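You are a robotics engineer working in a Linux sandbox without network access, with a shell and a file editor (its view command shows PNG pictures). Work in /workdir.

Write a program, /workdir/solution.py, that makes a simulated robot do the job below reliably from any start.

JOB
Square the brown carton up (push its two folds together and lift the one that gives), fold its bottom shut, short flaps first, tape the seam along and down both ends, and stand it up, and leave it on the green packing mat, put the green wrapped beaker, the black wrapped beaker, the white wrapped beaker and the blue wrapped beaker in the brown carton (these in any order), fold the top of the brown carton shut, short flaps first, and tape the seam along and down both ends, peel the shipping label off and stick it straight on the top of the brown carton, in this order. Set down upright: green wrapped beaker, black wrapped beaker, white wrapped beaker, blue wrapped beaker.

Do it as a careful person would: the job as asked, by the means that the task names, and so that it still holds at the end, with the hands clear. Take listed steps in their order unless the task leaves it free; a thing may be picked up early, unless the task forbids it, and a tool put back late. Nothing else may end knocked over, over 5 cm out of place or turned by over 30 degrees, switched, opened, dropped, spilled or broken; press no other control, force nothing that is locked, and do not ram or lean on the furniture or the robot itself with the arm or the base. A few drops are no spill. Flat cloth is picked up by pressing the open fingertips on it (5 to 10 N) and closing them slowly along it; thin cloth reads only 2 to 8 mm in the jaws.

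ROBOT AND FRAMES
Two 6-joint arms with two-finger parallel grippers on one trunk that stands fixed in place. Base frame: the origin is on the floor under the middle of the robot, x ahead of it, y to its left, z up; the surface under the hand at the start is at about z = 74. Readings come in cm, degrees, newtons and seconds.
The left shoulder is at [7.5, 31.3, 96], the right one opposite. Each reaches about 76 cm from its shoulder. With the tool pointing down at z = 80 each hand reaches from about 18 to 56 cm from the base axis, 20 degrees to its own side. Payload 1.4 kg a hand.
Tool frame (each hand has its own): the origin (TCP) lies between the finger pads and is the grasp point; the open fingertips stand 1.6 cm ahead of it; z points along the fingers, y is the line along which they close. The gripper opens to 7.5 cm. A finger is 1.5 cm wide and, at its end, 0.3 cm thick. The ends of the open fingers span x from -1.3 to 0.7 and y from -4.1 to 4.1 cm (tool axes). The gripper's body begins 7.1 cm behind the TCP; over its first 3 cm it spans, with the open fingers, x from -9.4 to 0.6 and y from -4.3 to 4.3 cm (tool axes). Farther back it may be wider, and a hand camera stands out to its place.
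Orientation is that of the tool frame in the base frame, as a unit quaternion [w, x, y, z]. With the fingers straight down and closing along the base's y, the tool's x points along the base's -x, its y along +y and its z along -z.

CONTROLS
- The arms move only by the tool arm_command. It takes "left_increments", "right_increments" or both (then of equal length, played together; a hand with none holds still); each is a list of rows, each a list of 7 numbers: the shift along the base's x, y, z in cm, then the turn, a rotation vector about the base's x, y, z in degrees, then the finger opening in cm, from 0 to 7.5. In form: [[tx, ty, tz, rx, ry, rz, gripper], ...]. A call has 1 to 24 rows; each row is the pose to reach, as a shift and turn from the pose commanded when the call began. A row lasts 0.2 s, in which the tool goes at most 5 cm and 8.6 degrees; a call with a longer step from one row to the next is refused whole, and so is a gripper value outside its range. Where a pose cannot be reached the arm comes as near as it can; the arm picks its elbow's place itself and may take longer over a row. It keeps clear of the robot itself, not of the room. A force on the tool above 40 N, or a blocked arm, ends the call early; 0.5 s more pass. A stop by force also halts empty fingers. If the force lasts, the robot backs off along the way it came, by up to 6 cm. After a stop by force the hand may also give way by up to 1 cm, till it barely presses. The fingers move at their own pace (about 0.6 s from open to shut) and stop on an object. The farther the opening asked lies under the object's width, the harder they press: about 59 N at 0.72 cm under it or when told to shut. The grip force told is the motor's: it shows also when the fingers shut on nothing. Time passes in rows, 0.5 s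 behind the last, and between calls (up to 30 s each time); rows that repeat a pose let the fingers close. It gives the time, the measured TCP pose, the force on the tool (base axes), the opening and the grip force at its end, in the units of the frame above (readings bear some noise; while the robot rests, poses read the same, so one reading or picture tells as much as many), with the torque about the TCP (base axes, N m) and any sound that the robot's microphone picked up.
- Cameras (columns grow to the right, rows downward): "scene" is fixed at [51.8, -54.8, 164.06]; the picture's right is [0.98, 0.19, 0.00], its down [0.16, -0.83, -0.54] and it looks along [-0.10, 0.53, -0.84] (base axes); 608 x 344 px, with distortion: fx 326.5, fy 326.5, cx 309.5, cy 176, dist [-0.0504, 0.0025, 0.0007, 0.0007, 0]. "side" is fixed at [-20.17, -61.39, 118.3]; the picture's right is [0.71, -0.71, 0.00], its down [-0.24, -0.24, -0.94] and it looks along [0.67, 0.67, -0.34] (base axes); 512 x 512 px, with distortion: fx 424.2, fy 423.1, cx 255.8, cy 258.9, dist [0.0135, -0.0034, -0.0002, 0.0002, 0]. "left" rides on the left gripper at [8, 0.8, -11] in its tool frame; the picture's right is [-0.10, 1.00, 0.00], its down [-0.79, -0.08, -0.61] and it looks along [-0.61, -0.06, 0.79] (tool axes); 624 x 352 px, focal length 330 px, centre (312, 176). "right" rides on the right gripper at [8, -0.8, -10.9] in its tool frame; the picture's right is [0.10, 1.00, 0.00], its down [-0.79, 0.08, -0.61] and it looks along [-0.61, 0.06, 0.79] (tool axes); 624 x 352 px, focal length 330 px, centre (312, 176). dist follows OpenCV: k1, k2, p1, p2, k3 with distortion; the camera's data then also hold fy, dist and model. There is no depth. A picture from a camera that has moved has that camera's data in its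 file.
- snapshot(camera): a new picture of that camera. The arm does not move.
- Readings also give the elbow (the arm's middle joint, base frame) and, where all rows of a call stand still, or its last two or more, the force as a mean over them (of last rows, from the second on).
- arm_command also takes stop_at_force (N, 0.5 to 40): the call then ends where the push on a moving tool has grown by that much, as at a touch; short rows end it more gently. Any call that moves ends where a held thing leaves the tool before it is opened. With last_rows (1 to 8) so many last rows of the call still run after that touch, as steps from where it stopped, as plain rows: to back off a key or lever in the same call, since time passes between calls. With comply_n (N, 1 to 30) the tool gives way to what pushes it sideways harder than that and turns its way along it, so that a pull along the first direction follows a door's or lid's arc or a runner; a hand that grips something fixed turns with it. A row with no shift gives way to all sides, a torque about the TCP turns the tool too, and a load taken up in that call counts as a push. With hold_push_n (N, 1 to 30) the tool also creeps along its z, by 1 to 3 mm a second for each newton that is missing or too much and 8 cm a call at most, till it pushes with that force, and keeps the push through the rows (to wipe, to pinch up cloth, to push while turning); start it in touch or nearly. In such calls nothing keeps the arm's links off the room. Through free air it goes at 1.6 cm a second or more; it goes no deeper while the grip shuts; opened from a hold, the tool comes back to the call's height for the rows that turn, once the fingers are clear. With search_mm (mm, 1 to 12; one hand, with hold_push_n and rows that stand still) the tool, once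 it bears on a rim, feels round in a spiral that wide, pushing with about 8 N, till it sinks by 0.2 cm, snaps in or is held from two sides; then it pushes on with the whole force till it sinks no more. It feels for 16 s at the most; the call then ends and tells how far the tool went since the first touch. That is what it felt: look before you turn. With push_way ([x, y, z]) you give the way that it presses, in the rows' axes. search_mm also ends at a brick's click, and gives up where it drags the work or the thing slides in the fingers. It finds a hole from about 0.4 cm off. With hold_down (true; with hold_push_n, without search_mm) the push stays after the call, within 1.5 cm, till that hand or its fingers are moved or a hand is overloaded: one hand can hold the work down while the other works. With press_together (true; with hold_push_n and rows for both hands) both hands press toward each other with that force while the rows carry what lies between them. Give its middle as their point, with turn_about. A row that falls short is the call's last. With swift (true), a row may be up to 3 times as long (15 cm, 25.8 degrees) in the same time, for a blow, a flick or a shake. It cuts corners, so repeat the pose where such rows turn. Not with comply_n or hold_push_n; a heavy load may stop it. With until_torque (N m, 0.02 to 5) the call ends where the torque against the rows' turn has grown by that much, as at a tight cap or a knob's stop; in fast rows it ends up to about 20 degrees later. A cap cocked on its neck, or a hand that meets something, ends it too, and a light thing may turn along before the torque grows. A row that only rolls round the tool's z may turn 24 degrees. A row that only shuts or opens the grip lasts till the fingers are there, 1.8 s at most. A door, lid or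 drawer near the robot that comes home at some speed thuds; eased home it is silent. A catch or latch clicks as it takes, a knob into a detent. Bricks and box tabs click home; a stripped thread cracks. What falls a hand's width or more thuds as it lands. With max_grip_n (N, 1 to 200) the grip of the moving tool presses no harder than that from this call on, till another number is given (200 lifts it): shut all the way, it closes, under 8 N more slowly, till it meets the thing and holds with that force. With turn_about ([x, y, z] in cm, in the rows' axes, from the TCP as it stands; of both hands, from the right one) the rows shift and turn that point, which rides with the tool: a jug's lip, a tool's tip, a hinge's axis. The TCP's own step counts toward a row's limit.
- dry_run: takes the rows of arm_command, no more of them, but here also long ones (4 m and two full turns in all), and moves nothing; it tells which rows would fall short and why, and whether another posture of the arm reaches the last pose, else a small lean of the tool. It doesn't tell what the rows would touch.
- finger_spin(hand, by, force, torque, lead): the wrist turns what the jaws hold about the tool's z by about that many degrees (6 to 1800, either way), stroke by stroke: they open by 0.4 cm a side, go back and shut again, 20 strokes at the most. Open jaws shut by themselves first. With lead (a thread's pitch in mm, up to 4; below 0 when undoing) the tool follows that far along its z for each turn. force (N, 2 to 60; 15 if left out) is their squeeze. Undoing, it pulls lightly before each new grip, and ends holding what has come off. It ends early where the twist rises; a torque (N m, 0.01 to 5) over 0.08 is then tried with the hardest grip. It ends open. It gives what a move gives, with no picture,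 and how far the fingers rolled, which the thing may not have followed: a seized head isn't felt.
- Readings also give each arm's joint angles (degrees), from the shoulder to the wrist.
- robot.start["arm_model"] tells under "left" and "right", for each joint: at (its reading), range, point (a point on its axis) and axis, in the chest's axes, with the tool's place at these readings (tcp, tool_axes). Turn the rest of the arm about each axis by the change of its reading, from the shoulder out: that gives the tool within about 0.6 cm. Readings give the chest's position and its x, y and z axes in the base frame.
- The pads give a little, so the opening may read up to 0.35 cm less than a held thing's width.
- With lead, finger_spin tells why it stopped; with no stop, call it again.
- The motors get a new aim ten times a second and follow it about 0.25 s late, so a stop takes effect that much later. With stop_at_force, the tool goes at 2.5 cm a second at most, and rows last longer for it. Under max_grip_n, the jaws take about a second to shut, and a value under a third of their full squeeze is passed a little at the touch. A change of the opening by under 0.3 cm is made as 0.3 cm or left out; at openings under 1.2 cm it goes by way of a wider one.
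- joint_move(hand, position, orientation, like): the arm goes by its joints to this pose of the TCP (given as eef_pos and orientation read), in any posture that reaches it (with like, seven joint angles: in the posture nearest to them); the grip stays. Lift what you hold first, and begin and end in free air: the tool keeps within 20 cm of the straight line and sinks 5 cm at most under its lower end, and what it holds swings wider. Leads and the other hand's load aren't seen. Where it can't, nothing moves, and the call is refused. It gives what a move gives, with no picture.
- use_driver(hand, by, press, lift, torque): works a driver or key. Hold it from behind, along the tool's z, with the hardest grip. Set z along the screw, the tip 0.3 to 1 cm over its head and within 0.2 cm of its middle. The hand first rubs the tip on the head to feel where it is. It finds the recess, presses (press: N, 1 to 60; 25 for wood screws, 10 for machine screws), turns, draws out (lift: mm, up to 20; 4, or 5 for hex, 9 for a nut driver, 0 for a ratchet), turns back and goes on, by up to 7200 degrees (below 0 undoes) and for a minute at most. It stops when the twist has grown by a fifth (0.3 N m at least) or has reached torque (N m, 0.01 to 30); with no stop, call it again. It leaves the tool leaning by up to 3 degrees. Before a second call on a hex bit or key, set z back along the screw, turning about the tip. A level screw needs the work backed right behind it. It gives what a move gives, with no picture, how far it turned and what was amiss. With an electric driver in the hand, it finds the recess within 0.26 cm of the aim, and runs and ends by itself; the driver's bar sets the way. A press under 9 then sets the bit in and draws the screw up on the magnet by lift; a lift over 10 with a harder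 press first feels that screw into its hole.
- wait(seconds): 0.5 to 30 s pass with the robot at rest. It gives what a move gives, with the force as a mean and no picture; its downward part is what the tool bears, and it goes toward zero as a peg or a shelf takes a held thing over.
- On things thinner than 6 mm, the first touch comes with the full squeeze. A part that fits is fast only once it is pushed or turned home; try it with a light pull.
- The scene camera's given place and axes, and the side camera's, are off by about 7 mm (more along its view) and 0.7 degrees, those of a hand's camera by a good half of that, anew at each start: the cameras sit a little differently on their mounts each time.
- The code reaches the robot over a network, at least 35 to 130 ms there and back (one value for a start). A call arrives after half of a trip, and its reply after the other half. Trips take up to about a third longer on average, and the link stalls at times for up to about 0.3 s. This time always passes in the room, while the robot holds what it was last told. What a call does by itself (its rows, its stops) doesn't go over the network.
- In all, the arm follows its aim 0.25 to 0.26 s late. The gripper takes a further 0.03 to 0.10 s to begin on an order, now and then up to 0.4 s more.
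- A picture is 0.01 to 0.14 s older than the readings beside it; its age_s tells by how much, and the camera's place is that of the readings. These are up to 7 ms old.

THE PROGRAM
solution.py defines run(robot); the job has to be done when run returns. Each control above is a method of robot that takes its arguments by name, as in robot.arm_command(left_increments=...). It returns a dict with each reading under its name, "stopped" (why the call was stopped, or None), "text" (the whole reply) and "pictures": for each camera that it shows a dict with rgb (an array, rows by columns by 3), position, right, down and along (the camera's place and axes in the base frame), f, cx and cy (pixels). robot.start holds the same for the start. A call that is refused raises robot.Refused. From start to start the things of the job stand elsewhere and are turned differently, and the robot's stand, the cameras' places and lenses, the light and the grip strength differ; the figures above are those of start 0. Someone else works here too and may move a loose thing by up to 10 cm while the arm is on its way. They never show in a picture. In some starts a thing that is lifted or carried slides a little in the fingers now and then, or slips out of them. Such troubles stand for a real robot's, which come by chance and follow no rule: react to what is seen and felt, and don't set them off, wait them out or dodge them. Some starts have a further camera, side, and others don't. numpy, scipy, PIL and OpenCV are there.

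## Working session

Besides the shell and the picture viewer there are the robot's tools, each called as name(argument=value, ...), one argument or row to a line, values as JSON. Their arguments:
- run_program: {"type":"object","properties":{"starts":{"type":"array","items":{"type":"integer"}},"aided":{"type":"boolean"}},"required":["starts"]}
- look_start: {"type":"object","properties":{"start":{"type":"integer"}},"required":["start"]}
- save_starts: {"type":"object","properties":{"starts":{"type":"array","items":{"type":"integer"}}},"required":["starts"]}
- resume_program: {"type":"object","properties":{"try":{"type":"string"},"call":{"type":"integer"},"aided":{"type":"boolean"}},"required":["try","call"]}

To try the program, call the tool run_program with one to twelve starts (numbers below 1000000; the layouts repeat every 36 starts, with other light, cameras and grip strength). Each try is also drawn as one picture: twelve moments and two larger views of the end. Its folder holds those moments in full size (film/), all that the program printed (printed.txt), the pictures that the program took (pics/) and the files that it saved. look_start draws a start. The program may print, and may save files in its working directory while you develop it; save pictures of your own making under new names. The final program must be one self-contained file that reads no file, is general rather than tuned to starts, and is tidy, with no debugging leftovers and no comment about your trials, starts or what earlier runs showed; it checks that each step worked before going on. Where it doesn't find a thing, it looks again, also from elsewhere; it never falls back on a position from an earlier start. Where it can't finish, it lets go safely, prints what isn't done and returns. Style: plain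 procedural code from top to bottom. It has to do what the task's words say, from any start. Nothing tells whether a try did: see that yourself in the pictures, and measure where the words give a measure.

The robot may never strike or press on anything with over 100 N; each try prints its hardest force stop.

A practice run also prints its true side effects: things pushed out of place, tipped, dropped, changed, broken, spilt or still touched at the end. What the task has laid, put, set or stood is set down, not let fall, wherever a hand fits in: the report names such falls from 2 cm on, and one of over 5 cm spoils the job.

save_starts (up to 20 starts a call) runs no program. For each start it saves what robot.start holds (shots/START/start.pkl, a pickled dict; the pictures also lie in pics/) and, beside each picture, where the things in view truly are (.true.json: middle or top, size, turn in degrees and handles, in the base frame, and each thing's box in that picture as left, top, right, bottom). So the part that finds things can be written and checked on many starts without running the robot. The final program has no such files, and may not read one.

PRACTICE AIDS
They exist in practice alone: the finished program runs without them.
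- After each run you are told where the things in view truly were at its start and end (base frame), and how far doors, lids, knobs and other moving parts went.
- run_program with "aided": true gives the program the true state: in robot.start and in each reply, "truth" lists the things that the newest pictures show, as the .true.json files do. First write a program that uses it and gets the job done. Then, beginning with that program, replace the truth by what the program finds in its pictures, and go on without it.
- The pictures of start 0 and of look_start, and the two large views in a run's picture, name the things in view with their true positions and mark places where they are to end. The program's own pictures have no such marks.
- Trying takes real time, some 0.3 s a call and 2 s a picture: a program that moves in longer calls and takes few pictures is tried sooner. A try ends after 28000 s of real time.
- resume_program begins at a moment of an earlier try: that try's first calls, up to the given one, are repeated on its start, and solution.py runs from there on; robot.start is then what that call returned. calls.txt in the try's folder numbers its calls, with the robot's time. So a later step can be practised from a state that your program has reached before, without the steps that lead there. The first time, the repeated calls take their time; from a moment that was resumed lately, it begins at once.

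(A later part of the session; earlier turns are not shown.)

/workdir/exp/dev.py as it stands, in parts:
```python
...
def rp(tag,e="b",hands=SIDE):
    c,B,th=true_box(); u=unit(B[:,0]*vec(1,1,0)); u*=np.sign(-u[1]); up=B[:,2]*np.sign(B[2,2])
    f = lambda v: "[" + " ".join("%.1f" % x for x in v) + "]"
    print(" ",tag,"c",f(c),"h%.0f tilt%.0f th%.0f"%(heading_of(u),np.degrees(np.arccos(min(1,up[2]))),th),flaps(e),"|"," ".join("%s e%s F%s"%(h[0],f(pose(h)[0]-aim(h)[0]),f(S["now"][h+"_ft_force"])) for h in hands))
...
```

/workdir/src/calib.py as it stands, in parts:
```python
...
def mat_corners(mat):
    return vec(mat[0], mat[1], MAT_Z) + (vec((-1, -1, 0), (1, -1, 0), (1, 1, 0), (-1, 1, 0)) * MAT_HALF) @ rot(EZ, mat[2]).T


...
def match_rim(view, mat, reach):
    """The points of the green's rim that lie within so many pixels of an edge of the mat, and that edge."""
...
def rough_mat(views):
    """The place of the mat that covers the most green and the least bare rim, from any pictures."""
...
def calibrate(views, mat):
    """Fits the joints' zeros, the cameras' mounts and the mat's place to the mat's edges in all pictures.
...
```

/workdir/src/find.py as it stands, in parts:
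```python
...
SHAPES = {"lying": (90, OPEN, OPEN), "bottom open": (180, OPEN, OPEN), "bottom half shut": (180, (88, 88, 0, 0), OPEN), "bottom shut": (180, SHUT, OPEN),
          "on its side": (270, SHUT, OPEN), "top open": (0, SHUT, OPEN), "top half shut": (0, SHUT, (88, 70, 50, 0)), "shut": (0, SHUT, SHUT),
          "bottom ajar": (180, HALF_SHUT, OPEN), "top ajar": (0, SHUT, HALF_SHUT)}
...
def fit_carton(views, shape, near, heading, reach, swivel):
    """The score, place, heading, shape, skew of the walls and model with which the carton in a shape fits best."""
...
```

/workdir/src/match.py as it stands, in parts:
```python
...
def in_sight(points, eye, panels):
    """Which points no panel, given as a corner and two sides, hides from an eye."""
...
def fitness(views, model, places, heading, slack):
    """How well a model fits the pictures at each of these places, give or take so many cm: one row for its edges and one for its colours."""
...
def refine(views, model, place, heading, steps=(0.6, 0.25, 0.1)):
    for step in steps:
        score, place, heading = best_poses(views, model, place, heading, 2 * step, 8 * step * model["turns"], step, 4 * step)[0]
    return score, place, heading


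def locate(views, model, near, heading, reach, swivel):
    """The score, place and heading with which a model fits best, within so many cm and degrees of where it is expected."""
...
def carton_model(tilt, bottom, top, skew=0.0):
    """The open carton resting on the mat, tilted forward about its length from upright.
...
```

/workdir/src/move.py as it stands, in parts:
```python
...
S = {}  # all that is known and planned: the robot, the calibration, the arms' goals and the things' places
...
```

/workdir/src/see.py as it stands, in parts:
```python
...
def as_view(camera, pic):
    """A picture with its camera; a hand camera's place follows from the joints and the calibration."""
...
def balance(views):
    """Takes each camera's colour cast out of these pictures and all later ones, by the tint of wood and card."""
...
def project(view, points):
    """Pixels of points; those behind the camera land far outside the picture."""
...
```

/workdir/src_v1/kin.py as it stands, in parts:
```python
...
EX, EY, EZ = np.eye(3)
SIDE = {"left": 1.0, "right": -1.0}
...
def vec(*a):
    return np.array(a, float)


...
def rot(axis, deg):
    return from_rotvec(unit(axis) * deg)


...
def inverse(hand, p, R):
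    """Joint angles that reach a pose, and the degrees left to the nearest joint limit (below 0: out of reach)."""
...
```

View /workdir/tmp/m.png

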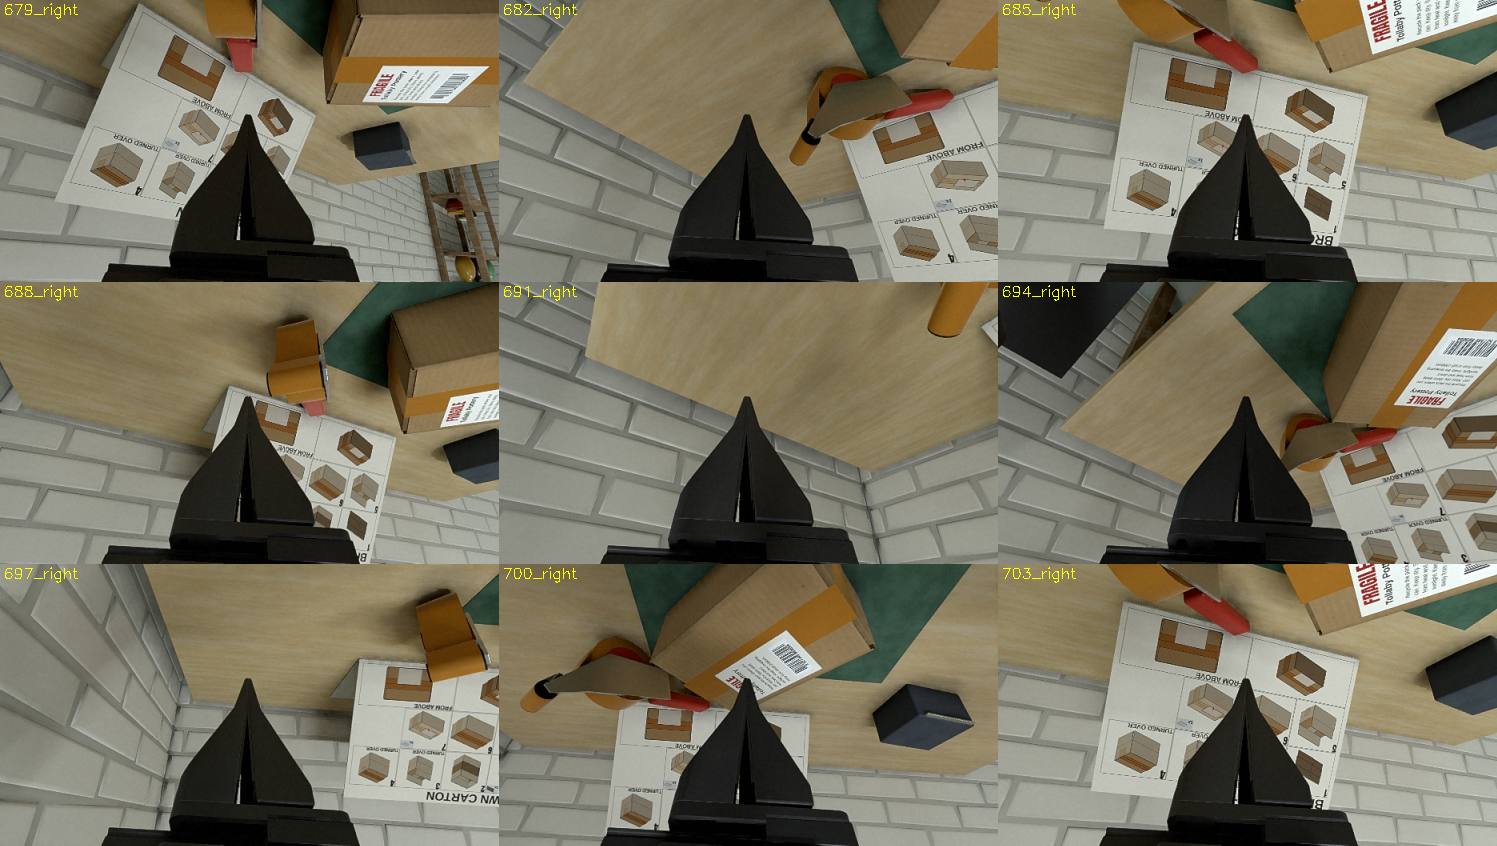

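```bash
cd /workdir; cat src/tape.py; cat src/const.py; cat tmp/d2.py
```

```text
# ---------------------------------------------------------------- the tape gun

GUN_Z = 76.9
ROLLER = vec(14.1, -4.8, 0)
GUN_MASS_AT = vec(2.0, 0, 0)
GUN_WEIGHT = 4.2


def gun_grip(along, lean, backward):
    """The tool's pose in the gun's frame, with the pads on the handle; backward has the camera on the roller's side."""
    return vec(along, -1.65, 0), frame(rot(EY, -lean) @ -EZ, EX if backward else -EX)


def holding(gun, grip, weight=1.0, force=(0, 0, 0)):
    """The waypoint that has the gun at a pose, bearing so much of its weight and pushing with the roller."""
    centre, axes = gun
    load = weight * GUN_WEIGHT * EZ
    torque = np.cross(axes @ (GUN_MASS_AT - grip[0]), load) + np.cross(axes @ (ROLLER - grip[0]), force)
    return centre + axes @ grip[0], axes @ grip[1], np.append(load + force, torque / 100)


def lifted(gun, by):
    return gun[0] + by * EZ, gun[1]


def heading_of_gun(gun):
    return np.degrees(np.arctan2(gun[1][1, 0], gun[1][0, 0]))


def between(first, last, share):
    """The pose part of the way from one pose to another."""
    return first[0] + share * (last[0] - first[0]), from_rotvec(share * rotvec(last[1] @ first[1].T)) @ first[1]


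def take_gun(gun, waypoint, rest, force=200):
    """Grips the gun's handle at a waypoint. rest is the waypoint at which it is to be put down again."""
    p, R = waypoint[:2]
    swing(right=(p - 9 * R[:, 2] + 3 * EZ, R), grips={"right": 5.5})
    confirm("tape gun", ["right"], gun_model(round(gun[1][2, 2])), gun[0], heading_of_gun(gun))
    go("right", (p - 4 * R[:, 2], R), (p, R), step=1.5)
    S["holding"] = {"name": "tape gun", "hand": "right", "rest": rest, "opening": 5.5, "width": (1.5, 2.9)}
    grip_it(force)


def turn_gun(gun, goal):
    """Carries the gun low over the table to a pose, or as far toward it as the wrist goes."""
    def option(share, grip, lean):
        way = [between(gun, goal, t) for t in np.linspace(0, share, 5)]
        return min(spare("right", *[holding(g, grip) for g in way]), 8) + 6 * share - abs(lean - 12) / 12, grip, way

    worth, grip, way = max((option(share, gun_grip(-5.5, lean, backward), lean) for share in (1, 0.6, 0.3) for backward in (False, True)
                            for lean in range(-16 if backward else 12, 49, 4)), key=lambda o: o[0])
    if worth < 2 and np.linalg.norm(gun[0] - goal[0]) > 5:
        return pull_gun(gun, goal)
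    take_gun(gun, holding(gun, grip), holding(way[-1], grip))
    go("right", *[holding(lifted(g, 1.2), grip) for g in way], step=1.5, turn=5)
    put_down()
    S["gun"] = way[-1]


def pull_gun(gun, goal):
    """Drags a gun whose handle is out of reach toward a pose: by pressing on its plate, or by hooking behind its roll or the knob on it."""
    side, hub = gun[1][2, 2], gun[0] + gun[1] @ vec(3.7, 1, 0) + 3 * EZ
    way, far = unit(goal[0] - gun[0]), min(20, np.linalg.norm(goal[0] - gun[0]))
    heading = azimuth("right", hub) + np.clip(wrap(np.degrees(np.arctan2(-way[1], -way[0])) - azimuth("right", hub)), -30, 30)

    def pressing(ahead, up, force, lean):
        return tip_at(hub + ahead * way + up * EZ, hand_axes(heading, lean), force * (0.5 * way * (ahead > 0) - EZ))

    behind, opening, force = (0, 0, 12) if side < 0 else (7.2, 4, 5) if spare("right", pressing(-7.2, 0, 0, 40)) > 4 else (2.6, 1, 8)
    lean = best_lean("right", lambda a: [pressing(ahead, 0, 0, a) for ahead in (-behind, far)], 24, 16, 44)
    print("pull", behind, lean)  #D
    swing(right=pressing(-behind, 10, 0, lean), grips={"right": opening})
    path = ((-behind, 2, 0), (-behind, 0, 0), (-behind, 0, force), (1 - behind, 0, force), (far - behind, 0, force), (far - behind, 0, 0), (far - behind - 1, 12, 0))
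    go("right", *[pressing(*how, lean) for how in path], step=2)
    S["gun"] = gun[0] + far * way, gun[1]


def flip_gun(gun):
    """Takes a gun that lies plate up by the end of its handle, loosely enough to let it hang, and lays it down on its other side.

    While it hangs, the hand tilts, so that the grip's friction takes it past plumb."""
    ahead, hinge, grip = gun[1][:, 0], -gun[1][:, 1], vec(-11, -1.65, 0)
    spot = vec(max(S["mat"][0] - 6 + 5 * max(0, ahead[0]), 42 + 3 * ahead[0]), S["box"]["at"][1] - 26 - 8 * abs(ahead[1]), GUN_Z)
    laid = spot, rot(EZ, heading_of_gun(gun) + 180)
    if np.linalg.norm(gun[0] - spot) > 5:
        return pull_gun(gun, laid)
    foot = laid[0] + laid[1] @ vec(15, -1.65, -2.7)
    arc = [foot + rot(hinge, -angle) @ (laid[0] + laid[1] @ grip - foot) for angle in (78, 62, 46, 30, 12, 0)]
    places = [*np.linspace(gun[0] + gun[1] @ grip, arc[0] + 3 * EZ, 4), arc[0] + 3 * EZ, *arc]

    def path(facing, first, top, last):
        leans = np.interp(range(len(places)), (0, 3, 4, 6, 10), (first, top + 18, top - 18, top - 18, last))
        loads = np.interp(range(len(places)), (4, 5, 7, 10), (4, 0, 0, 2))
        return [(p, rot(hinge, -lean) @ frame(-EZ, facing * ahead), load * EZ) for p, lean, load in zip(places, leans, loads)]

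    options = [(facing, first, top, last) for facing in (-1, 1) for first in (-20, 0, 25, 50) for top in range(-60, 61, 15) for last in (20, 0, -25, -50)]
    way = path(*max(options, key=lambda how: min(spare("right", *path(*how)), 10) - np.abs(how[1:]).sum() / 50))
    take_gun(gun, way[0], way[-1], 12)
    mark("held")  #D
    go("right", *way[1:4], step=2.5)
    mark("hangs")  #D
    go("right", *way[4:6], step=1.5, turn=4)
    mark("stands")  #D
    go("right", *way[6:-1], step=1.5)
    mark("leans")  #D
    put_down()
    S["gun"] = laid


def upright_gun(roller, way, tilt):
    """The gun's pose with its roller at a point, rolling along a way, the handle ahead by an angle."""
    axes = np.column_stack([-EZ, -way, np.cross(EZ, way)]) @ rot(EZ, tilt)
    return roller - axes @ ROLLER, axes


def raising(lying, upright):
    """The track that stands the gun up between two waypoints, swinging wide of the carton."""
    ends = [np.append(reach("right", *w[:2]), w[2]) for w in (lying, upright)]
    wide = [-11 * np.sin(np.pi * t) * np.eye(12)[0] for t in np.linspace(0, 1, 7)]
    return [(part[:6], part[6:], 0) for part in np.linspace(*ends, 7) + wide]


def pinning(top, heading, force, gap=0.0, along=0.0):
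    """The waypoint with the left hand's shut fingertips on the far long flap, clear of the gun's way."""
    p = top + rot(EZ, heading) @ vec(5.8, along, 0) + gap * EZ
    return tip_at(p, hand_axes(azimuth("left", p), 46, -34), -force * EZ, opening=0)


def tape_seam(top, heading, grip):
    """Rolls the tape up the right end wall, along the seam and down the left end wall, and cuts it, while the left hand holds the carton."""
    way = rot(EZ, heading) @ EY

    def rolling(along, up, tilt, ahead=0.0, lift=0.0):
        return holding(upright_gun(top + along * way + up * EZ, way, tilt), grip, 1, ahead * way + lift * EZ)

    clear = holding(lifted(S["gun"], 6), grip)
    rising = raising(clear, rolling(-19, -3, 0))
    go("right", holding(lifted(S["gun"], 2), grip), clear, step=1.5)
    play({"right": rising})
    go("right", rolling(-15, -4, 0), rest=2)
    if abs(gun_slide(grip) - 0.2) > 1.1:
        raise Failed("the tape gun has slid in the fingers")
    S["heard"].clear()
    for force in (6.3, 7.5):
        go("right", *[rolling(-12.55, *how) for how in ((-4, 0), (-4, 0, 3), (-4, 0, force), (-1.6, 0, force, 1), (-1.5, 0, 3, 1), (-1.3, 0, 0.5, 1))], step=0.5)
        if "rip" in S["heard"]:
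            break
        go("right", rolling(-14, -1.5, 0), rolling(-14, -4, 0), step=0.8)
    else:
        raise Failed("the tape does not take on the end wall")
    mark("wall")  #D
    go("right", rolling(-12.4, 0, 0, 0.5, 1), rolling(-12, 1.5, 0, 0.5, 1), step=0.6)
    mark("corner")  #D
    go("right", rolling(-10.3, 1.6, 2, 1), step=0.6)
    go("right", rolling(-10.3, 1.2, 2, 0.5, -1), rolling(-10.3, 1.2, 2, 0.5, -6), step=0.6)
    mark("pressed")  #D
    go("right", rolling(-2.3, 1.2, 2, 0.7, -7), step=0.8)
    mark("half")  #D
    go("left", straddling(top, heading, 90), straddling(top, heading, 90, 2), pinning(top, heading, 0, 3, 3), pinning(top, heading, 0, 1.5), step=1.5)
    go("left", pinning(top, heading, 0), pinning(top, heading, 15), step=0.8)
    mark("pinned")  #D
    go("right", rolling(9.8, 1.2, 54, 0.7, -7), rolling(10.1, 1.2, 56, 0.5, -4), step=0.8, turn=3)
    mark("end")  #D
    go("right", rolling(10.3, 1.2, 56, 0.3, -0.5), rolling(11.5, 1.3, 56, 0.3), rolling(12.8, 0.8, 56, 0.3), step=0.5)
    mark("out")  #D
    go("right", rolling(12.8, 0, 56), rolling(12.6, -0.6, 56), step=0.5)
    mark("over")  #D
    go("right", rolling(12.55, -0.7, 56, -3), rolling(12.55, -0.8, 56, -6.5), step=0.6)
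    mark("wall")  #D
    go("right", rolling(12.55, -4.2, 56, -6.5, -1), step=0.5)
    mark("down")  #D
    S["heard"].clear()
    for tilt in (44, 38, 32, 26):
        go("right", rolling(12.55, -4.2, tilt, -5, -0.5), step=0.6, turn=3)
        mark("tilt")  #D
        if "snap" in S["heard"]:
            break
    go("right", rolling(13, -4.2, tilt), rolling(15, -3.7, 38), step=1)
    go("left", pinning(top, heading, 0), pinning(top, heading, 0, 8))
    swing(left=HOME)
    go("right", rolling(15, 4, 30), rolling(6, 6, 15), rolling(-16, 5, 0), rolling(-19, -3, 0))
    play({"right": rising[::-1]})
    go("right", holding(lifted(S["gun"], 3), grip))
    put_down()


# ---------------------------------------------------------------- sizes of the things (cm)

TABLE_Z = 74.0
MAT_Z = 74.2
MAT_HALF = vec(15.0, 21.5, 0)
FLAT_HALF = (12.6, 18.8)
HUB = vec(3.7, 1.0, 2.8)
FINGER = [(0.7, 0, 1.6), (0.7, 0.35, 1.6), (-1.3, 0, 1.6), (-1.3, 0.35, 1.6), (1.2, 0, -6.5), (1.2, 2.8, -6.5), (-8.5, 0, -6.5), (-8.5, 1.0, -6.5)]
exec(open('/workdir/tmp/t1.py').read().split('if __name__')[0])
def rec(run,kind=None):
    for d in sorted(glob.glob(f"/workdir/runs/{run}*")):
        try: D=pickle.load(open(d+"/data.pkl","rb"))
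        except Exception: continue
        for k,x in enumerate(D):
            if kind and not re.search(kind,x["kind"]): continue
            x=dict(x); x["views"]=[unpack(v) for v in x["views"]]; x["tag"]=d.split("/")[-1].replace("_start","s")+"#%d"%k; S["mat"]=x["mat"]
            m=x["truth"].get("green packing mat"); x["off"]=np.append(x["mat"][:2]-np.array(m["top"][:2]),0) if m else np.zeros(3)
            yield x
def near(v,p,half=90,size=240,im=None):
    m=project(v,p); im=cv2.resize(v["rgb"],None,fx=1.5,fy=1.5,interpolation=cv2.INTER_CUBIC) if im is None else im
    return cv2.resize(cv2.getRectSubPix(im,(int(3*half),int(3*half)),(float(np.clip(1.5*m[0],0,900)),float(np.clip(1.5*m[1],0,500)))),(size,size),interpolation=cv2.INTER_AREA)
def txt(im,s): cv2.putText(im,s,(3,14),0,0.45,(255,255,0),1,cv2.LINE_AA); return im
```

```bash
cd /workdir; cat tmp/t1.py | head -40; cat > tmp/rp.py <<'EOF'
exec(open('/workdir/tmp/d2.py').read())
import json
def load(cal):
    d=sorted(glob.glob(f"/workdir/runs/{cal}*"))[0]
    S.update(pickle.load(open(d+"/state_s1.pkl","rb")))
    D=pickle.load(open(d+"/data.pkl","rb"))
    S["on_tool"]={v["name"]:v["on_tool"] for x in D for v in x["views"] if "on_tool" in v}
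def view(run,n,w=0.0):
    f=glob.glob(f"/workdir/runs/{run}/pics/{n:03d}_*.png")[0]; cam=f.split("_")[-1][:-4]
    pic=json.load(open(f[:-3]+"json")); pic["rgb"]=cv2.imread(f)[...,::-1].copy()
    if cam in SIDE:
        A=np.column_stack([pic["right"],pic["down"],pic["along"]]); R=A@S["on_tool"][cam][1].T; R=Rot.from_matrix(R).as_matrix(); p=np.array(pic["position"])-R@S["on_tool"][cam][0]
        q=inverse(cam,p,R)[0]; qq=Rot.from_matrix(R).as_quat()
        S["now"]={cam+"_eef_pos":p,cam+"_orientation":[qq[3],*qq[:3]],cam+"_joint angles":np.insert(q,2,0),cam+"_width":w}
    return as_view(cam,pic)
def draw(v,model,at,h,col=(0,255,255),im=None):
    im=v["rgb"].copy() if im is None else im; R=rot(EZ,h); pts=model["parts"]["edges"][:,:3]
    pts=pts[in_sight(pts,(v["at"]-at)@R,model["panels"])]
    for p in project(v,at+pts@R.T): cv2.circle(im,(int(np.clip(p[0],-9,999)),int(np.clip(p[1],-9,999))),1,col,-1)
    return im
def out(ims,cols=3,f="/workdir/tmp/m.png"):
    ims=[cv2.resize(i,(520,294),interpolation=cv2.INTER_AREA) for i in ims]; ims+=[ims[0]*0]*(-len(ims)%cols)
    cv2.imwrite(f,np.vstack([np.hstack(ims[k:k+cols]) for k in range(0,len(ims),cols)])[...,::-1])
EOF
cat > tmp/a.py <<'EOF'
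exec(open('/workdir/tmp/rp.py').read())
load("104_start177"); V=[view("103_start177",n) for n in (166,168,169)]
near_=S["place"]["flat"]+5*EY; ims=[]
for sh in ("flat","lying"):
    f=fit_carton(V,sh,near_,0,11,30); print(f[:5],[round(refine([v],f[5],f[1],f[2],(0.12,))[0],2) for v in V],[fitness([v],f[5],f[1][None],f[2],0.1)[:,0].round(2) for v in V]); ims+=[draw(v,f[5],f[1],f[2]) for v in V]
out(ims)
EOF
python3 tmp/a.py
```

```text
exec(open('/workdir/tmp/data.py').read())
import time
UP,SHUT=(0,0,0,0),(90,)*4
SH={"lying":(90,UP,UP),"bottom open":(180,UP,UP),"bottom half":(180,(88,88,0,0),UP),"bottom shut":(180,SHUT,UP),"on its side":(270,SHUT,UP),"top open":(0,SHUT,UP),"top half":(0,SHUT,(88,70,50,0)),"shut":(0,SHUT,SHUT)}
def draw(v,model,place,h):
    im=cv2.resize(v["rgb"],None,fx=1.5,fy=1.5,interpolation=cv2.INTER_CUBIC); R=rot(EZ,h); p=model["parts"]["edges"][:,:3]
    p=p[in_sight(p,(v["at"]-place)@R,model["panels"])]
    for x,y in project(v,place+p@R.T): cv2.circle(im,(int(np.clip(1.5*x+0.75,-9,2000)),int(np.clip(1.5*y+0.75,-9,2000))),1,(0,255,255),-1)
    return im
def wall(x):
    T=x["truth"]; return T["right wall"]["now"] if "right wall" in T else T["left wall"]["now"] if "left wall" in T else 180-T["back wall"]["now"]
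if __name__=="__main__":
  out={}
  for x in load(sys.argv[1].split(","),sys.argv[2].split(",") if len(sys.argv)>2 else ["flat","gun","label"]+list(SH)):
    k=x["kind"]; S["mat"]=x["mat"]; t=time.time(); m=x["mat"]
    if k=="flat": r=locate(x["views"],flat_model(),vec(m[0],m[1]-3,MAT_Z),0,15,180); tr=x["true"]
    elif k=="gun": r=locate(x["views"],gun_model(),x["near"],30,14,90); tr=(x["true"][0],rotvec(x["true"][1])[2])
    elif k=="label": r=locate(x["views"],label_model(),vec(m[0]+13,m[1]+34,LABEL_Z),0,16,60); tr=x["true"]
    else: r=locate(x["views"],carton_model(*SH[k]),vec(*x["near"][:2],MAT_Z),x["heading"],11,30); tr=x["true"]
    e=np.append((r[1]-tr[0]-x["off"])[:2],wrap(r[2]-tr[1]-m[2]))
    out.setdefault(k,[]).append(np.append(e,[r[0],time.time()-t]))
    if np.hypot(*e[:2])>0.7 or abs(e[2])>2.5: print(x["tag"],k,e,"%.2f"%r[0],wall(x) if k in SH else "")
  for k,a in out.items(): a=np.array(a); print(k,len(a),"med",np.median(a,0),"mad",1.5*np.median(np.abs(a-np.median(a,0)),0)[:3],"minscore %.2f"%a[:,3].min())
(np.float64(0.380535107764432), array([ 55.26, -27.85,  74.2 ]), np.float64(-0.8946632166480942), 'flat', 0) [np.float64(0.4), np.float64(0.26), np.float64(0.4)] [array([0.02, 0.79]), array([0.08, 0.31]), array([0.08, 0.79])]
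(np.float64(0.41281130171374264), array([ 49.08, -21.31,  74.2 ]), np.float64(-1.1420666734757006), 'lying', -3) [np.float64(0.35), np.float64(0.38), np.float64(0.42)] [array([0.1 , 0.46]), array([0.09, 0.52]), array([0.04, 0.82])]
```

View /workdir/tmp/m.png

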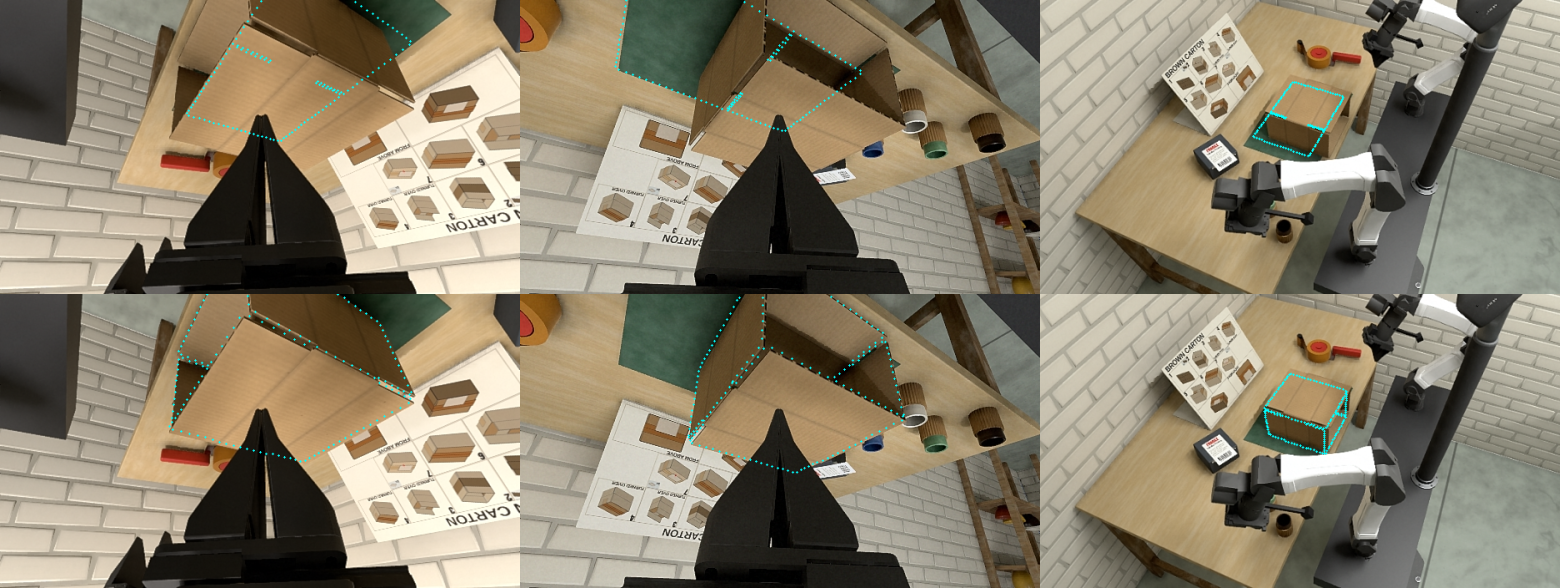

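```bash
cd /workdir; cat > tmp/a.py <<'EOF'
exec(open('/workdir/tmp/rp.py').read())
load("104_start177"); print(S["place"]["flat"],S["mat"],S["box"]["at"])
import os
print([f for f in sorted(os.listdir("/workdir/runs/103_start177/pics")) if f.endswith("png") and "13"<f<"15"])
V=[view("103_start177",n) for n in (138,140,141)]
f=fit_carton(V,"flat",S["place"]["flat"],0,11,30); print(f[:5],[fitness([v],f[5],f[1][None],f[2],0.1)[:,0].round(2) for v in V]); ims=[draw(v,f[5],f[1],f[2]) for v in V]
V=[view("103_start177",n) for n in (166,168,169)]
for skew in (-20,-10,0,10,22):
    m=carton_model(*SHAPES["lying"],skew); m["tint"]=0.1
    g=locate(V,m,f[1]+5*EY,0,11,30); print(skew,g,[fitness([v],m,g[1][None],g[2],0.1)[:,0].round(2) for v in V])
    if skew in(0,10): ims+=[draw(v,m,g[1],g[2]) for v in V]
out(ims)
EOF
python3 tmp/a.py
```

```text
[ 48.29 -28.98  74.2 ] [ 54.29 -24.98  -0.23] [ 54.36 -31.14  74.2 ]
['131_left.png', '132_right.png', '133_scene.png', '137_left.png', '140_right.png', '141_scene.png', '143_left.png', '144_right.png', '145_scene.png']Traceback (most recent call last):
  File "/workdir/tmp/a.py", line 5, in <module>
    V=[view("103_start177",n) for n in (138,140,141)]
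       ~~~~^^^^^^^^^^^^^^^^^^
  File "<string>", line 9, in view
IndexError: list index out of range
```

View /workdir/tmp/m.png

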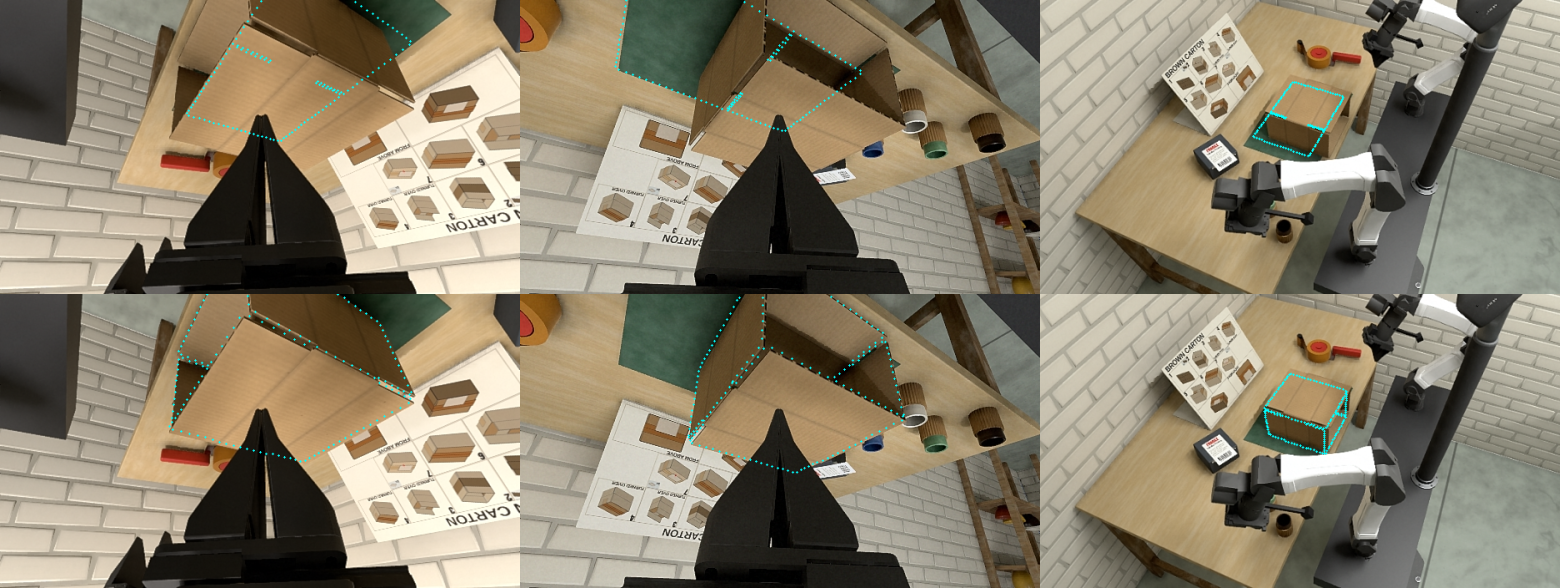

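```bash
cd /workdir; for s in 145 148 177; do head -c 700 runs/104_start$s/printed.txt; echo; done; cat src/calib.py
```

```text
calibrated 893 0.43 [41.25 -4.4   0.  ] [42.29 -4.64  0.04] {'scene': array([0.99, 1.  , 0.98], dtype=float32), 'left': array([1.  , 1.  , 0.94], dtype=float32), 'side': array([1.06, 1.  , 0.93], dtype=float32), 'right': array([1.08, 1.  , 0.92], dtype=float32)}
  flat[45.7 -8.2] h3 s0 q0.57 e[-0.2 0.5] dh0 th2 
[s1 71] off [-0.21  0.36]
ALL DONE t=129
                                                                                                                                                                                                                                                                                                                                                         
calibrated 789 0.47 [ 49.83 -17.5    0.  ] [ 52.43 -19.94   0.07] {'side': array([1.01, 1.  , 0.92], dtype=float32), 'right': array([1.08, 1.  , 0.92], dtype=float32), 'scene': array([1.04, 1.  , 0.95], dtype=float32), 'left': array([1.01, 1.  , 0.94], dtype=float32)}
  flat[54.3 -23.9] h-4 s0 q0.61 e[0.0 -0.0] dh1 th2 
[s1 72] off [-0.07  0.06]
ALL DONE t=141
                                                                                                                                                                                                                                                                                                                                                 
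calibrated 1004 0.44 [ 47.   -18.25   0.  ] [ 54.29 -24.98  -0.23] {'left': array([1.01, 1.  , 0.93], dtype=float32), 'scene': array([1.04, 1.  , 0.94], dtype=float32), 'right': array([1.03, 1.  , 0.93], dtype=float32), 'side': array([1.04, 1.  , 0.95], dtype=float32)}
  flat[54.4 -31.1] h1 s0 q0.55 e[6.8 -5.4] dh0 th2 
[s1 76] off [ 6.79 -4.98]
ALL DONE t=138
                                                                                                                                                                                                                                                                                                                                                 


# ---------------------------------------------------------------- finding the mat, and calibrating arms and cameras on it

def mat_green(view):
    r, g, b = np.moveaxis(view["soft"], -1, 0)
    mask = ((g - r) / (g + r + 20) > 0.085) & (g > 0.95 * b)
    return cv2.morphologyEx(mask.astype(np.uint8), cv2.MORPH_OPEN, np.ones((3, 3), np.uint8))


def green_rim(view):
    """Rays to points where green meets wood or card, with the direction in the picture that leads off the green."""
    points, normals = [np.zeros((0, 2))], [np.zeros((0, 2))]
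    for contour in cv2.findContours(mat_green(view), cv2.RETR_LIST, cv2.CHAIN_APPROX_NONE)[0]:
        c = contour[:, 0].astype(float)
        along = np.roll(c, -5, 0) - np.roll(c, 5, 0)
        length = np.linalg.norm(along, axis=1)
        keep = (length > 9.5) & inside(view, c, 6) & (np.arange(len(c)) % 4 == 0) & (len(c) > 40)
        points.append(c[keep])
        normals.append(along[keep, ::-1] * vec(-1, 1) / length[keep, None])
    points, normals = np.vstack(points), np.vstack(normals)
    steps = np.arange(-5, 5.01, 0.5)
    profile = sample(view["soft"], points[:, None] + normals[:, None] * steps[None, :, None])
    near, far = profile[:, :3].mean(1), profile[:, -3:].mean(1)
    keep = (far[:, 0] > near[:, 0] + 35) & (far[:, 0] > far[:, 1])
    slope = np.diff(profile[..., 0], axis=1)
    k, i = slope.argmax(1).clip(2, len(steps) - 4), np.arange(len(points))
    a, b, c = slope[i, k - 2], slope[i, k], slope[i, k + 2]
    at = steps[k] + 0.25 + np.clip(0.5 * (a - c) / (a - 2 * b + c - 1e-6), -1, 1)
    return local_rays(view, (points + normals * at[:, None])[keep]), normals[keep]


def mat_corners(mat):
    return vec(mat[0], mat[1], MAT_Z) + (vec((-1, -1, 0), (1, -1, 0), (1, 1, 0), (-1, 1, 0)) * MAT_HALF) @ rot(EZ, mat[2]).T


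def mat_lines(view, mat):
    corners = mat_corners(mat) - view["at"]
    lines = np.cross(corners, np.roll(corners, -1, 0)) @ view["axes"]
    return lines / np.linalg.norm(lines[:, :2], axis=1, keepdims=True)


def match_rim(view, mat, reach):
    """The points of the green's rim that lie within so many pixels of an edge of the mat, and that edge."""
    if "rim" not in view:
        view["rim"] = green_rim(view)
    rays, normals = view["rim"]
    lines, corners = mat_lines(view, mat), mat_corners(mat)
    cost = np.abs(rays @ lines.T) * view["f"][0] + 1e3 * (normals @ lines[:, :2].T < np.cos(np.radians(9 if reach < 8 else 15)))
    world = rays @ view["axes"].T
    ground = view["at"] + world * ((MAT_Z - view["at"][2]) / np.minimum(world[:, 2], -1e-3))[:, None]
    for k in range(4):
        edge = corners[(k + 1) % 4] - corners[k]
        t = (ground - corners[k]) @ unit(edge)
        cost[:, k] += 1e3 * ((t < -reach / 4) | (t > np.linalg.norm(edge) + reach / 4))
    keep = cost.min(1) < reach
    return rays[keep], cost.argmin(1)[keep]


def rough_mat(views):
    """The place of the mat that covers the most green and the least bare rim, from any pictures."""
    xs, ys = np.arange(10, 90, 0.5), np.arange(-70, 50, 0.5)
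    grid = np.stack([*np.meshgrid(xs, ys, indexing="ij"), np.full((len(xs), len(ys)), MAT_Z)], -1)
    green = np.zeros(grid.shape[:2], np.float32)
    for view in views:
        pixels = project(view, grid)
        green += sample(mat_green(view).astype(np.float32), pixels) * inside(view, pixels) * (0.3 if view["name"] in SIDE else 1.0)
    size = np.array([4 * MAT_HALF[1], 4 * MAT_HALF[0]], int)
    score = sum(cv2.boxFilter(green, -1, tuple(int(v) for v in size + grow), normalize=False, borderType=cv2.BORDER_CONSTANT) for grow in (-2, 1, 4))
    if score.max() < 300:
        return None
    i, j = np.nonzero(score >= 0.995 * score.max())
    return vec(xs[i].mean(), ys[j].mean(), 0)


def finger_tips(views):
    """Pixels of the two open fingertips, which stand still while the background changes."""
    bright = np.percentile([v["rgb"].max(2) for v in views], 75, axis=0).astype(np.float32)
    fine = cv2.resize(bright, None, fx=4, fy=4, interpolation=cv2.INTER_CUBIC)
    tips = []
    for left in (175, 355):
        window = fine[4 * 85:4 * 200, 4 * left:4 * (left + 100)]
        level = (np.percentile(window, 5) + np.percentile(window[:120], 50)) / 2
        labels = cv2.connectedComponents((window < level).astype(np.uint8))[1]
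        if not labels[-1].any():
            return None
        rows, cols = np.nonzero(labels == np.bincount(labels[-1][labels[-1] > 0]).argmax())
        tips.append(((cols[rows < rows.min() + 12].mean() + 0.5) / 4 + left - 0.5, rows.min() / 4 + 84.5))
    return np.array(tips)


def calibrate(views, mat):
    """Fits the joints' zeros, the cameras' mounts and the mat's place to the mat's edges in all pictures.

    Returns how many points of the rim the poorer hand camera gave, and the usual misfit in pixels."""
    fixed = [v for v in views if v["name"] not in SIDE][:1]
    given = [(np.array(S["robot"].start["pictures"][v["name"]]["position"], float), np.column_stack([S["robot"].start["pictures"][v["name"]][k] for k in ("right", "down", "along")])) for v in fixed]
    moving = {h: [v for v in views if v["name"] == h] for h in SIDE}
    tips = {h: finger_tips([v for v in moving[h] if v["width"] > 7.4]) for h in SIDE}
    spread = np.concatenate([[0.7, 1, 1, 4, 1.5, 1.5, 1.5, 0.8, 0.6, 0.35, 0.35, 0.35, 0.35, 0.35, 0.35]] * 2 + [[0.5, 0.5, 0.7, 0.45, 0.45, 0.45, 10, 10, 0.5]])
    start = np.zeros(39)
    start[36:38] = mat[:2]

    def place(x):
        for k, h in enumerate(SIDE):
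            for v in moving[h]:
                place_view(v, x[15 * k:15 * k + 6], x[15 * k + 6:15 * k + 9], x[15 * k + 9:15 * k + 15])
        for v, (at, axes) in zip(fixed, given):
            v["at"], v["axes"] = at + x[30:33], from_rotvec(x[33:36]) @ axes

    used = moving["left"] + moving["right"] + fixed
    x = start.copy()
    for reach in (70, 45, 28, 16, 9, 5, 3):
        place(x)
        matches = [match_rim(v, x[36:], reach) for v in used]

        def misfit(y):
            place(y)
            out = [(mat_lines(v, y[36:])[k] * rays).sum(1) * v["f"][0] / 3 for v, (rays, k) in zip(used, matches)]
            for h in SIDE:
                if tips[h] is not None:
                    v = moving[h][0]
                    seen = project(v, v["tool"][0] + vec((0.57, -3.95, 1.6), (0.57, 3.95, 1.6)) @ v["tool"][1].T)
                    out += [(seen - tips[h]).ravel() / 3] * 6
            return np.concatenate(out + [(y - start) / spread / 3] * 3)

        fit = least_squares(misfit, x, loss="soft_l1", f_scale=reach / 12, max_nfev=5)
        x = fit.x
    place(x)
    for k, h in enumerate(SIDE):
        S["offset"][h], S["shift"][h], S["mount"][h] = x[15 * k:15 * k + 6], x[15 * k + 6:15 * k + 9], x[15 * k + 9:15 * k + 15]
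    S["fixed"] = {v["name"]: (v["at"], v["axes"]) for v in fixed}
    S["mat"] = x[36:]
    return min(sum(len(m[1]) for v, m in zip(used, matches) if v["name"] == h) for h in SIDE), np.median(np.abs(fit.fun[:-117])) * 3


def survey_poses(hand, mat, count):
    """Poses from which the hand camera sees the mat's rim, as unlike each other in the joints as can be."""
    s, middle, dice = SIDE[hand], vec(mat[0], mat[1], MAT_Z), np.random.default_rng(0)
    found = []
    for _ in range(1500):
        target = middle + vec(dice.uniform(-12, 12), dice.uniform(-18, 18), 0)
        at = vec(dice.uniform(20, 52), mat[1] + s * dice.uniform(-8, 42), dice.uniform(100, 124))
        way = unit(target - at)
        p, R = view_pose(at, target, rot(way, dice.uniform(0, 360)) @ np.cross(way, EX))
        q, room = inverse(hand, p, R)
        if way[2] < -0.62 and room > 10 and p[2] > 94 and 25 < p[0] < mat[0] + 8 and R[2, 2] < -0.45 and q[2] < 135:
            found.append(q)
    scale = vec(1.5, 1.5, 1, 1, 1.2, 0.6)
    chosen = [S["goal"][hand]]
    for _ in range(count):
        chosen.append(max(found, key=lambda q: min(np.linalg.norm((q - c) * scale) for c in chosen)))
    order, left = chosen[:1], chosen[1:]
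    while left:
        order.append(left.pop(int(np.argmin([np.abs(q - order[-1]).max() for q in left]))))
    return order[1:]


def survey():
    """Looks at the table from all sides and calibrates on the mat, again if too little of its rim was matched."""
    views = [as_view(name, pic) for name, pic in S["robot"].start["pictures"].items() if name != "scene"]
    swing(left=HOME, right=HOME)
    swing(left=ASIDE, right=ASIDE)
    scene = look("scene")
    swing(left=HOME, right=HOME)
    balance(views + [scene])
    for tries in range(3):
        mat = rough_mat([scene] + views)
        views = []
        for hand in SIDE:
            for q in survey_poses(hand, vec(45, -15) if mat is None else mat, 12):
                swing(**{hand: q})
                views.append(look(hand))
            swing(**{hand: HOME})
        balance(views)
        if mat is not None:
            points, misfit = calibrate([scene] + views, mat)
            print("calibrated", points, round(float(misfit), 2), mat, S["mat"], S["gains"])  #D
            if points > 300 - 100 * tries and misfit < 0.8 + 0.3 * tries:
                return
    raise Failed("the mat is not to be seen well enough")
```

```bash
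cd /workdir; sed -i 's/(138,140,141)/(137,140,141)/' tmp/a.py; sed -i '2a print(S["shift"],S["offset"],S["mount"],S["fixed"]["scene"][0],json.load(open("/workdir/runs/103_start177/pics/141_scene.json"))["position"])' tmp/a.py; python3 tmp/a.py
```

```text
[ 48.29 -28.98  74.2 ] [ 54.29 -24.98  -0.23] [ 54.36 -31.14  74.2 ]
{'left': array([ 7.41, -4.47, -0.13]), 'right': array([ 6.76, -4.78,  0.53])} {'left': array([-0.26, -0.6 , -0.3 ,  0.95, -1.9 ,  1.64]), 'right': array([-0.72, -0.25,  0.55, -1.86, -0.88,  0.17])} {'left': array([ 0.18,  0.09, -0.27,  0.24,  0.11,  0.84]), 'right': array([ 0.02, -0.03, -0.26, -0.32,  0.17, -0.39])} [  4.45  75.83 192.75] [4.07, 75.69, 191.23]
['131_left.png', '132_right.png', '133_scene.png', '137_left.png', '140_right.png', '141_scene.png', '143_left.png', '144_right.png', '145_scene.png']
(np.float64(0.5131232633289167), array([ 49.16, -29.33,  74.2 ]), np.float64(0.7650341307180686), 'flat', 0) [array([0.19, 0.66]), array([0.09, 0.77]), array([0.02, 0.84])]
-20 [np.float64(0.19066650798246518), array([ 51.96, -25.2 ,  74.2 ]), np.float64(7.697571135307152)] [array([0.02, 0.57]), array([0.03, 0.09]), array([0.11, 0.88])]
-10 [np.float64(0.25475310380685035), array([ 48.4 , -22.52,  74.2 ]), np.float64(0.030474516936034438)] [array([0.02, 0.48]), array([0.02, 0.29]), array([0.17, 0.89])]
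0 [np.float64(0.22307204811382617), array([ 48.93, -21.2 ,  74.2 ]), np.float64(-0.6693417060730377)] [array([0.1 , 0.42]), array([0.07, 0.54]), array([0.06, 0.79])]
10 [np.float64(0.22839961228109312), array([ 48.7 , -22.16,  74.2 ]), np.float64(0.47742962054638843)] [array([0.01, 0.42]), array([0.03, 0.53]), array([0.15, 0.72])]
22 [np.float64(0.22240653247674647), array([ 48.47, -20.97,  74.2 ]), np.float64(1.6211525096364185)] [array([0.02, 0.38]), array([0.02, 0.51]), array([0.16, 0.7 ])]
```

View /workdir/tmp/m.png

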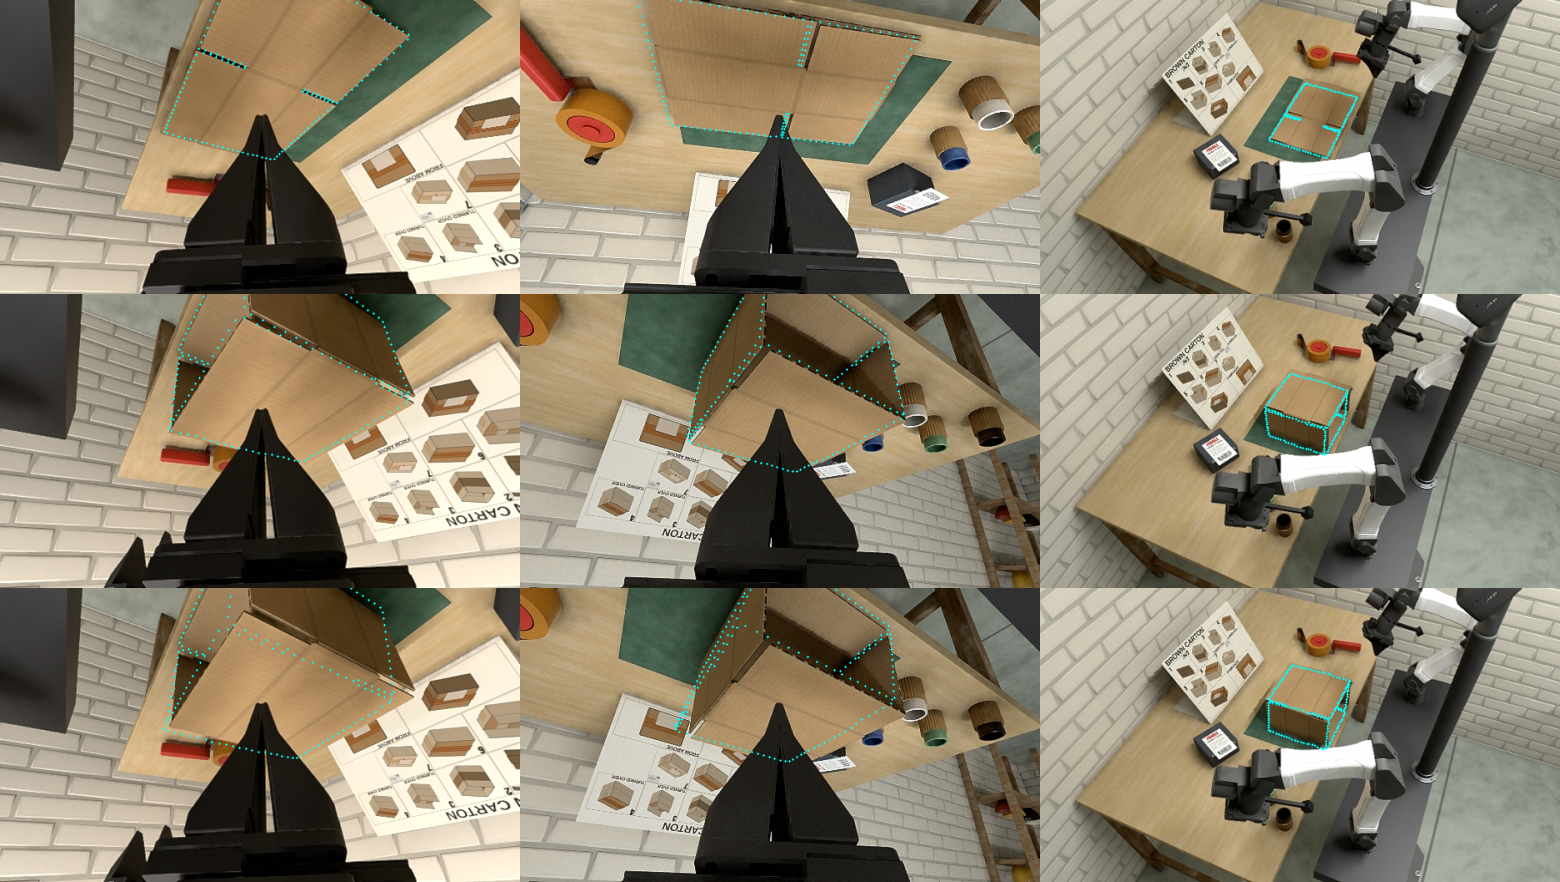

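```bash
cd /workdir; cat >> tmp/rp.py <<'EOF'
class Rb: pass
def survey_views(run):
    import os
    S["offset"]={h:np.zeros(6) for h in SIDE}; S["shift"]={h:np.zeros(3) for h in SIDE}; S["mount"]={h:np.zeros(6) for h in SIDE}; S["gains"]={}; S.pop("fixed",0)
    names=sorted(f for f in os.listdir(f"/workdir/runs/{run}/pics") if f.endswith("png"))
    S["robot"]=Rb(); S["robot"].start={"pictures":{f[4:-4]:json.load(open(f"/workdir/runs/{run}/pics/{f[:-3]}json")) for f in names if f.startswith("000")}}
    rest=[int(f[:3]) for f in names if not f.startswith("000")][:25]
    first=[view(run,0,7.5,c) for c in S["robot"].start["pictures"] if c!="scene"]
    scene=view(run,rest[0]); balance(first+[scene]); mat=rough_mat([scene]+first)
    V=[view(run,n,7.5) for n in rest[1:]]; balance(V)
    return [scene]+V,mat
EOF
sed -i 's/^def view(run,n,w=0.0):/def view(run,n,w=0.0,c=""):/; s/{n:03d}_\*.png/{n:03d}_{c}*.png/' tmp/rp.py
cat > tmp/a.py <<'EOF'
exec(open('/workdir/tmp/rp.py').read())
load("104_start177"); V,mat=survey_views("104_start177"); print(mat)
_ls=least_squares
def least_squares(f,x,**k):
    r=_ls(f,x,**k)
    if len(x)==39: print(round(k["f_scale"]*12),len(r.fun),r.x[6:9].round(1),r.x[21:24].round(1),r.x[30:].round(1),r.nfev)
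    return r
def rim(v,m,reach):
    im=cv2.resize(v["rgb"],None,fx=3,fy=3,interpolation=cv2.INTER_CUBIC); rays,k=match_rim(v,m,reach)
    for r in v["rim"][0]: cv2.circle(im,tuple((3*project(v,v["at"]+50*v["axes"]@r)+1).astype(int)),2,(255,0,0),-1)
    for r,j in zip(rays,k): cv2.circle(im,tuple((3*project(v,v["at"]+50*v["axes"]@r)+1).astype(int)),3,[(255,255,0),(0,255,255),(255,0,255),(255,255,255)][j],-1)
    cv2.polylines(im,[(3*project(v,mat_corners(m))+1).astype(np.int32)],True,(0,0,255),1); c=(3*project(v,vec(m[0],m[1],74))).astype(int)
    return im[c[1]-220:c[1]+220,c[0]-260:c[0]+260]
a=rim(V[0],mat,70)
print(calibrate(V,mat)); b=rim(V[0],S["mat"],3)
cv2.imwrite("tmp/m.png",np.hstack([a,b])[...,::-1])
EOF
python3 tmp/a.py
```

```text
[ 47.   -18.25   0.  ]
(1004, np.float64(0.40409582179606596))
```

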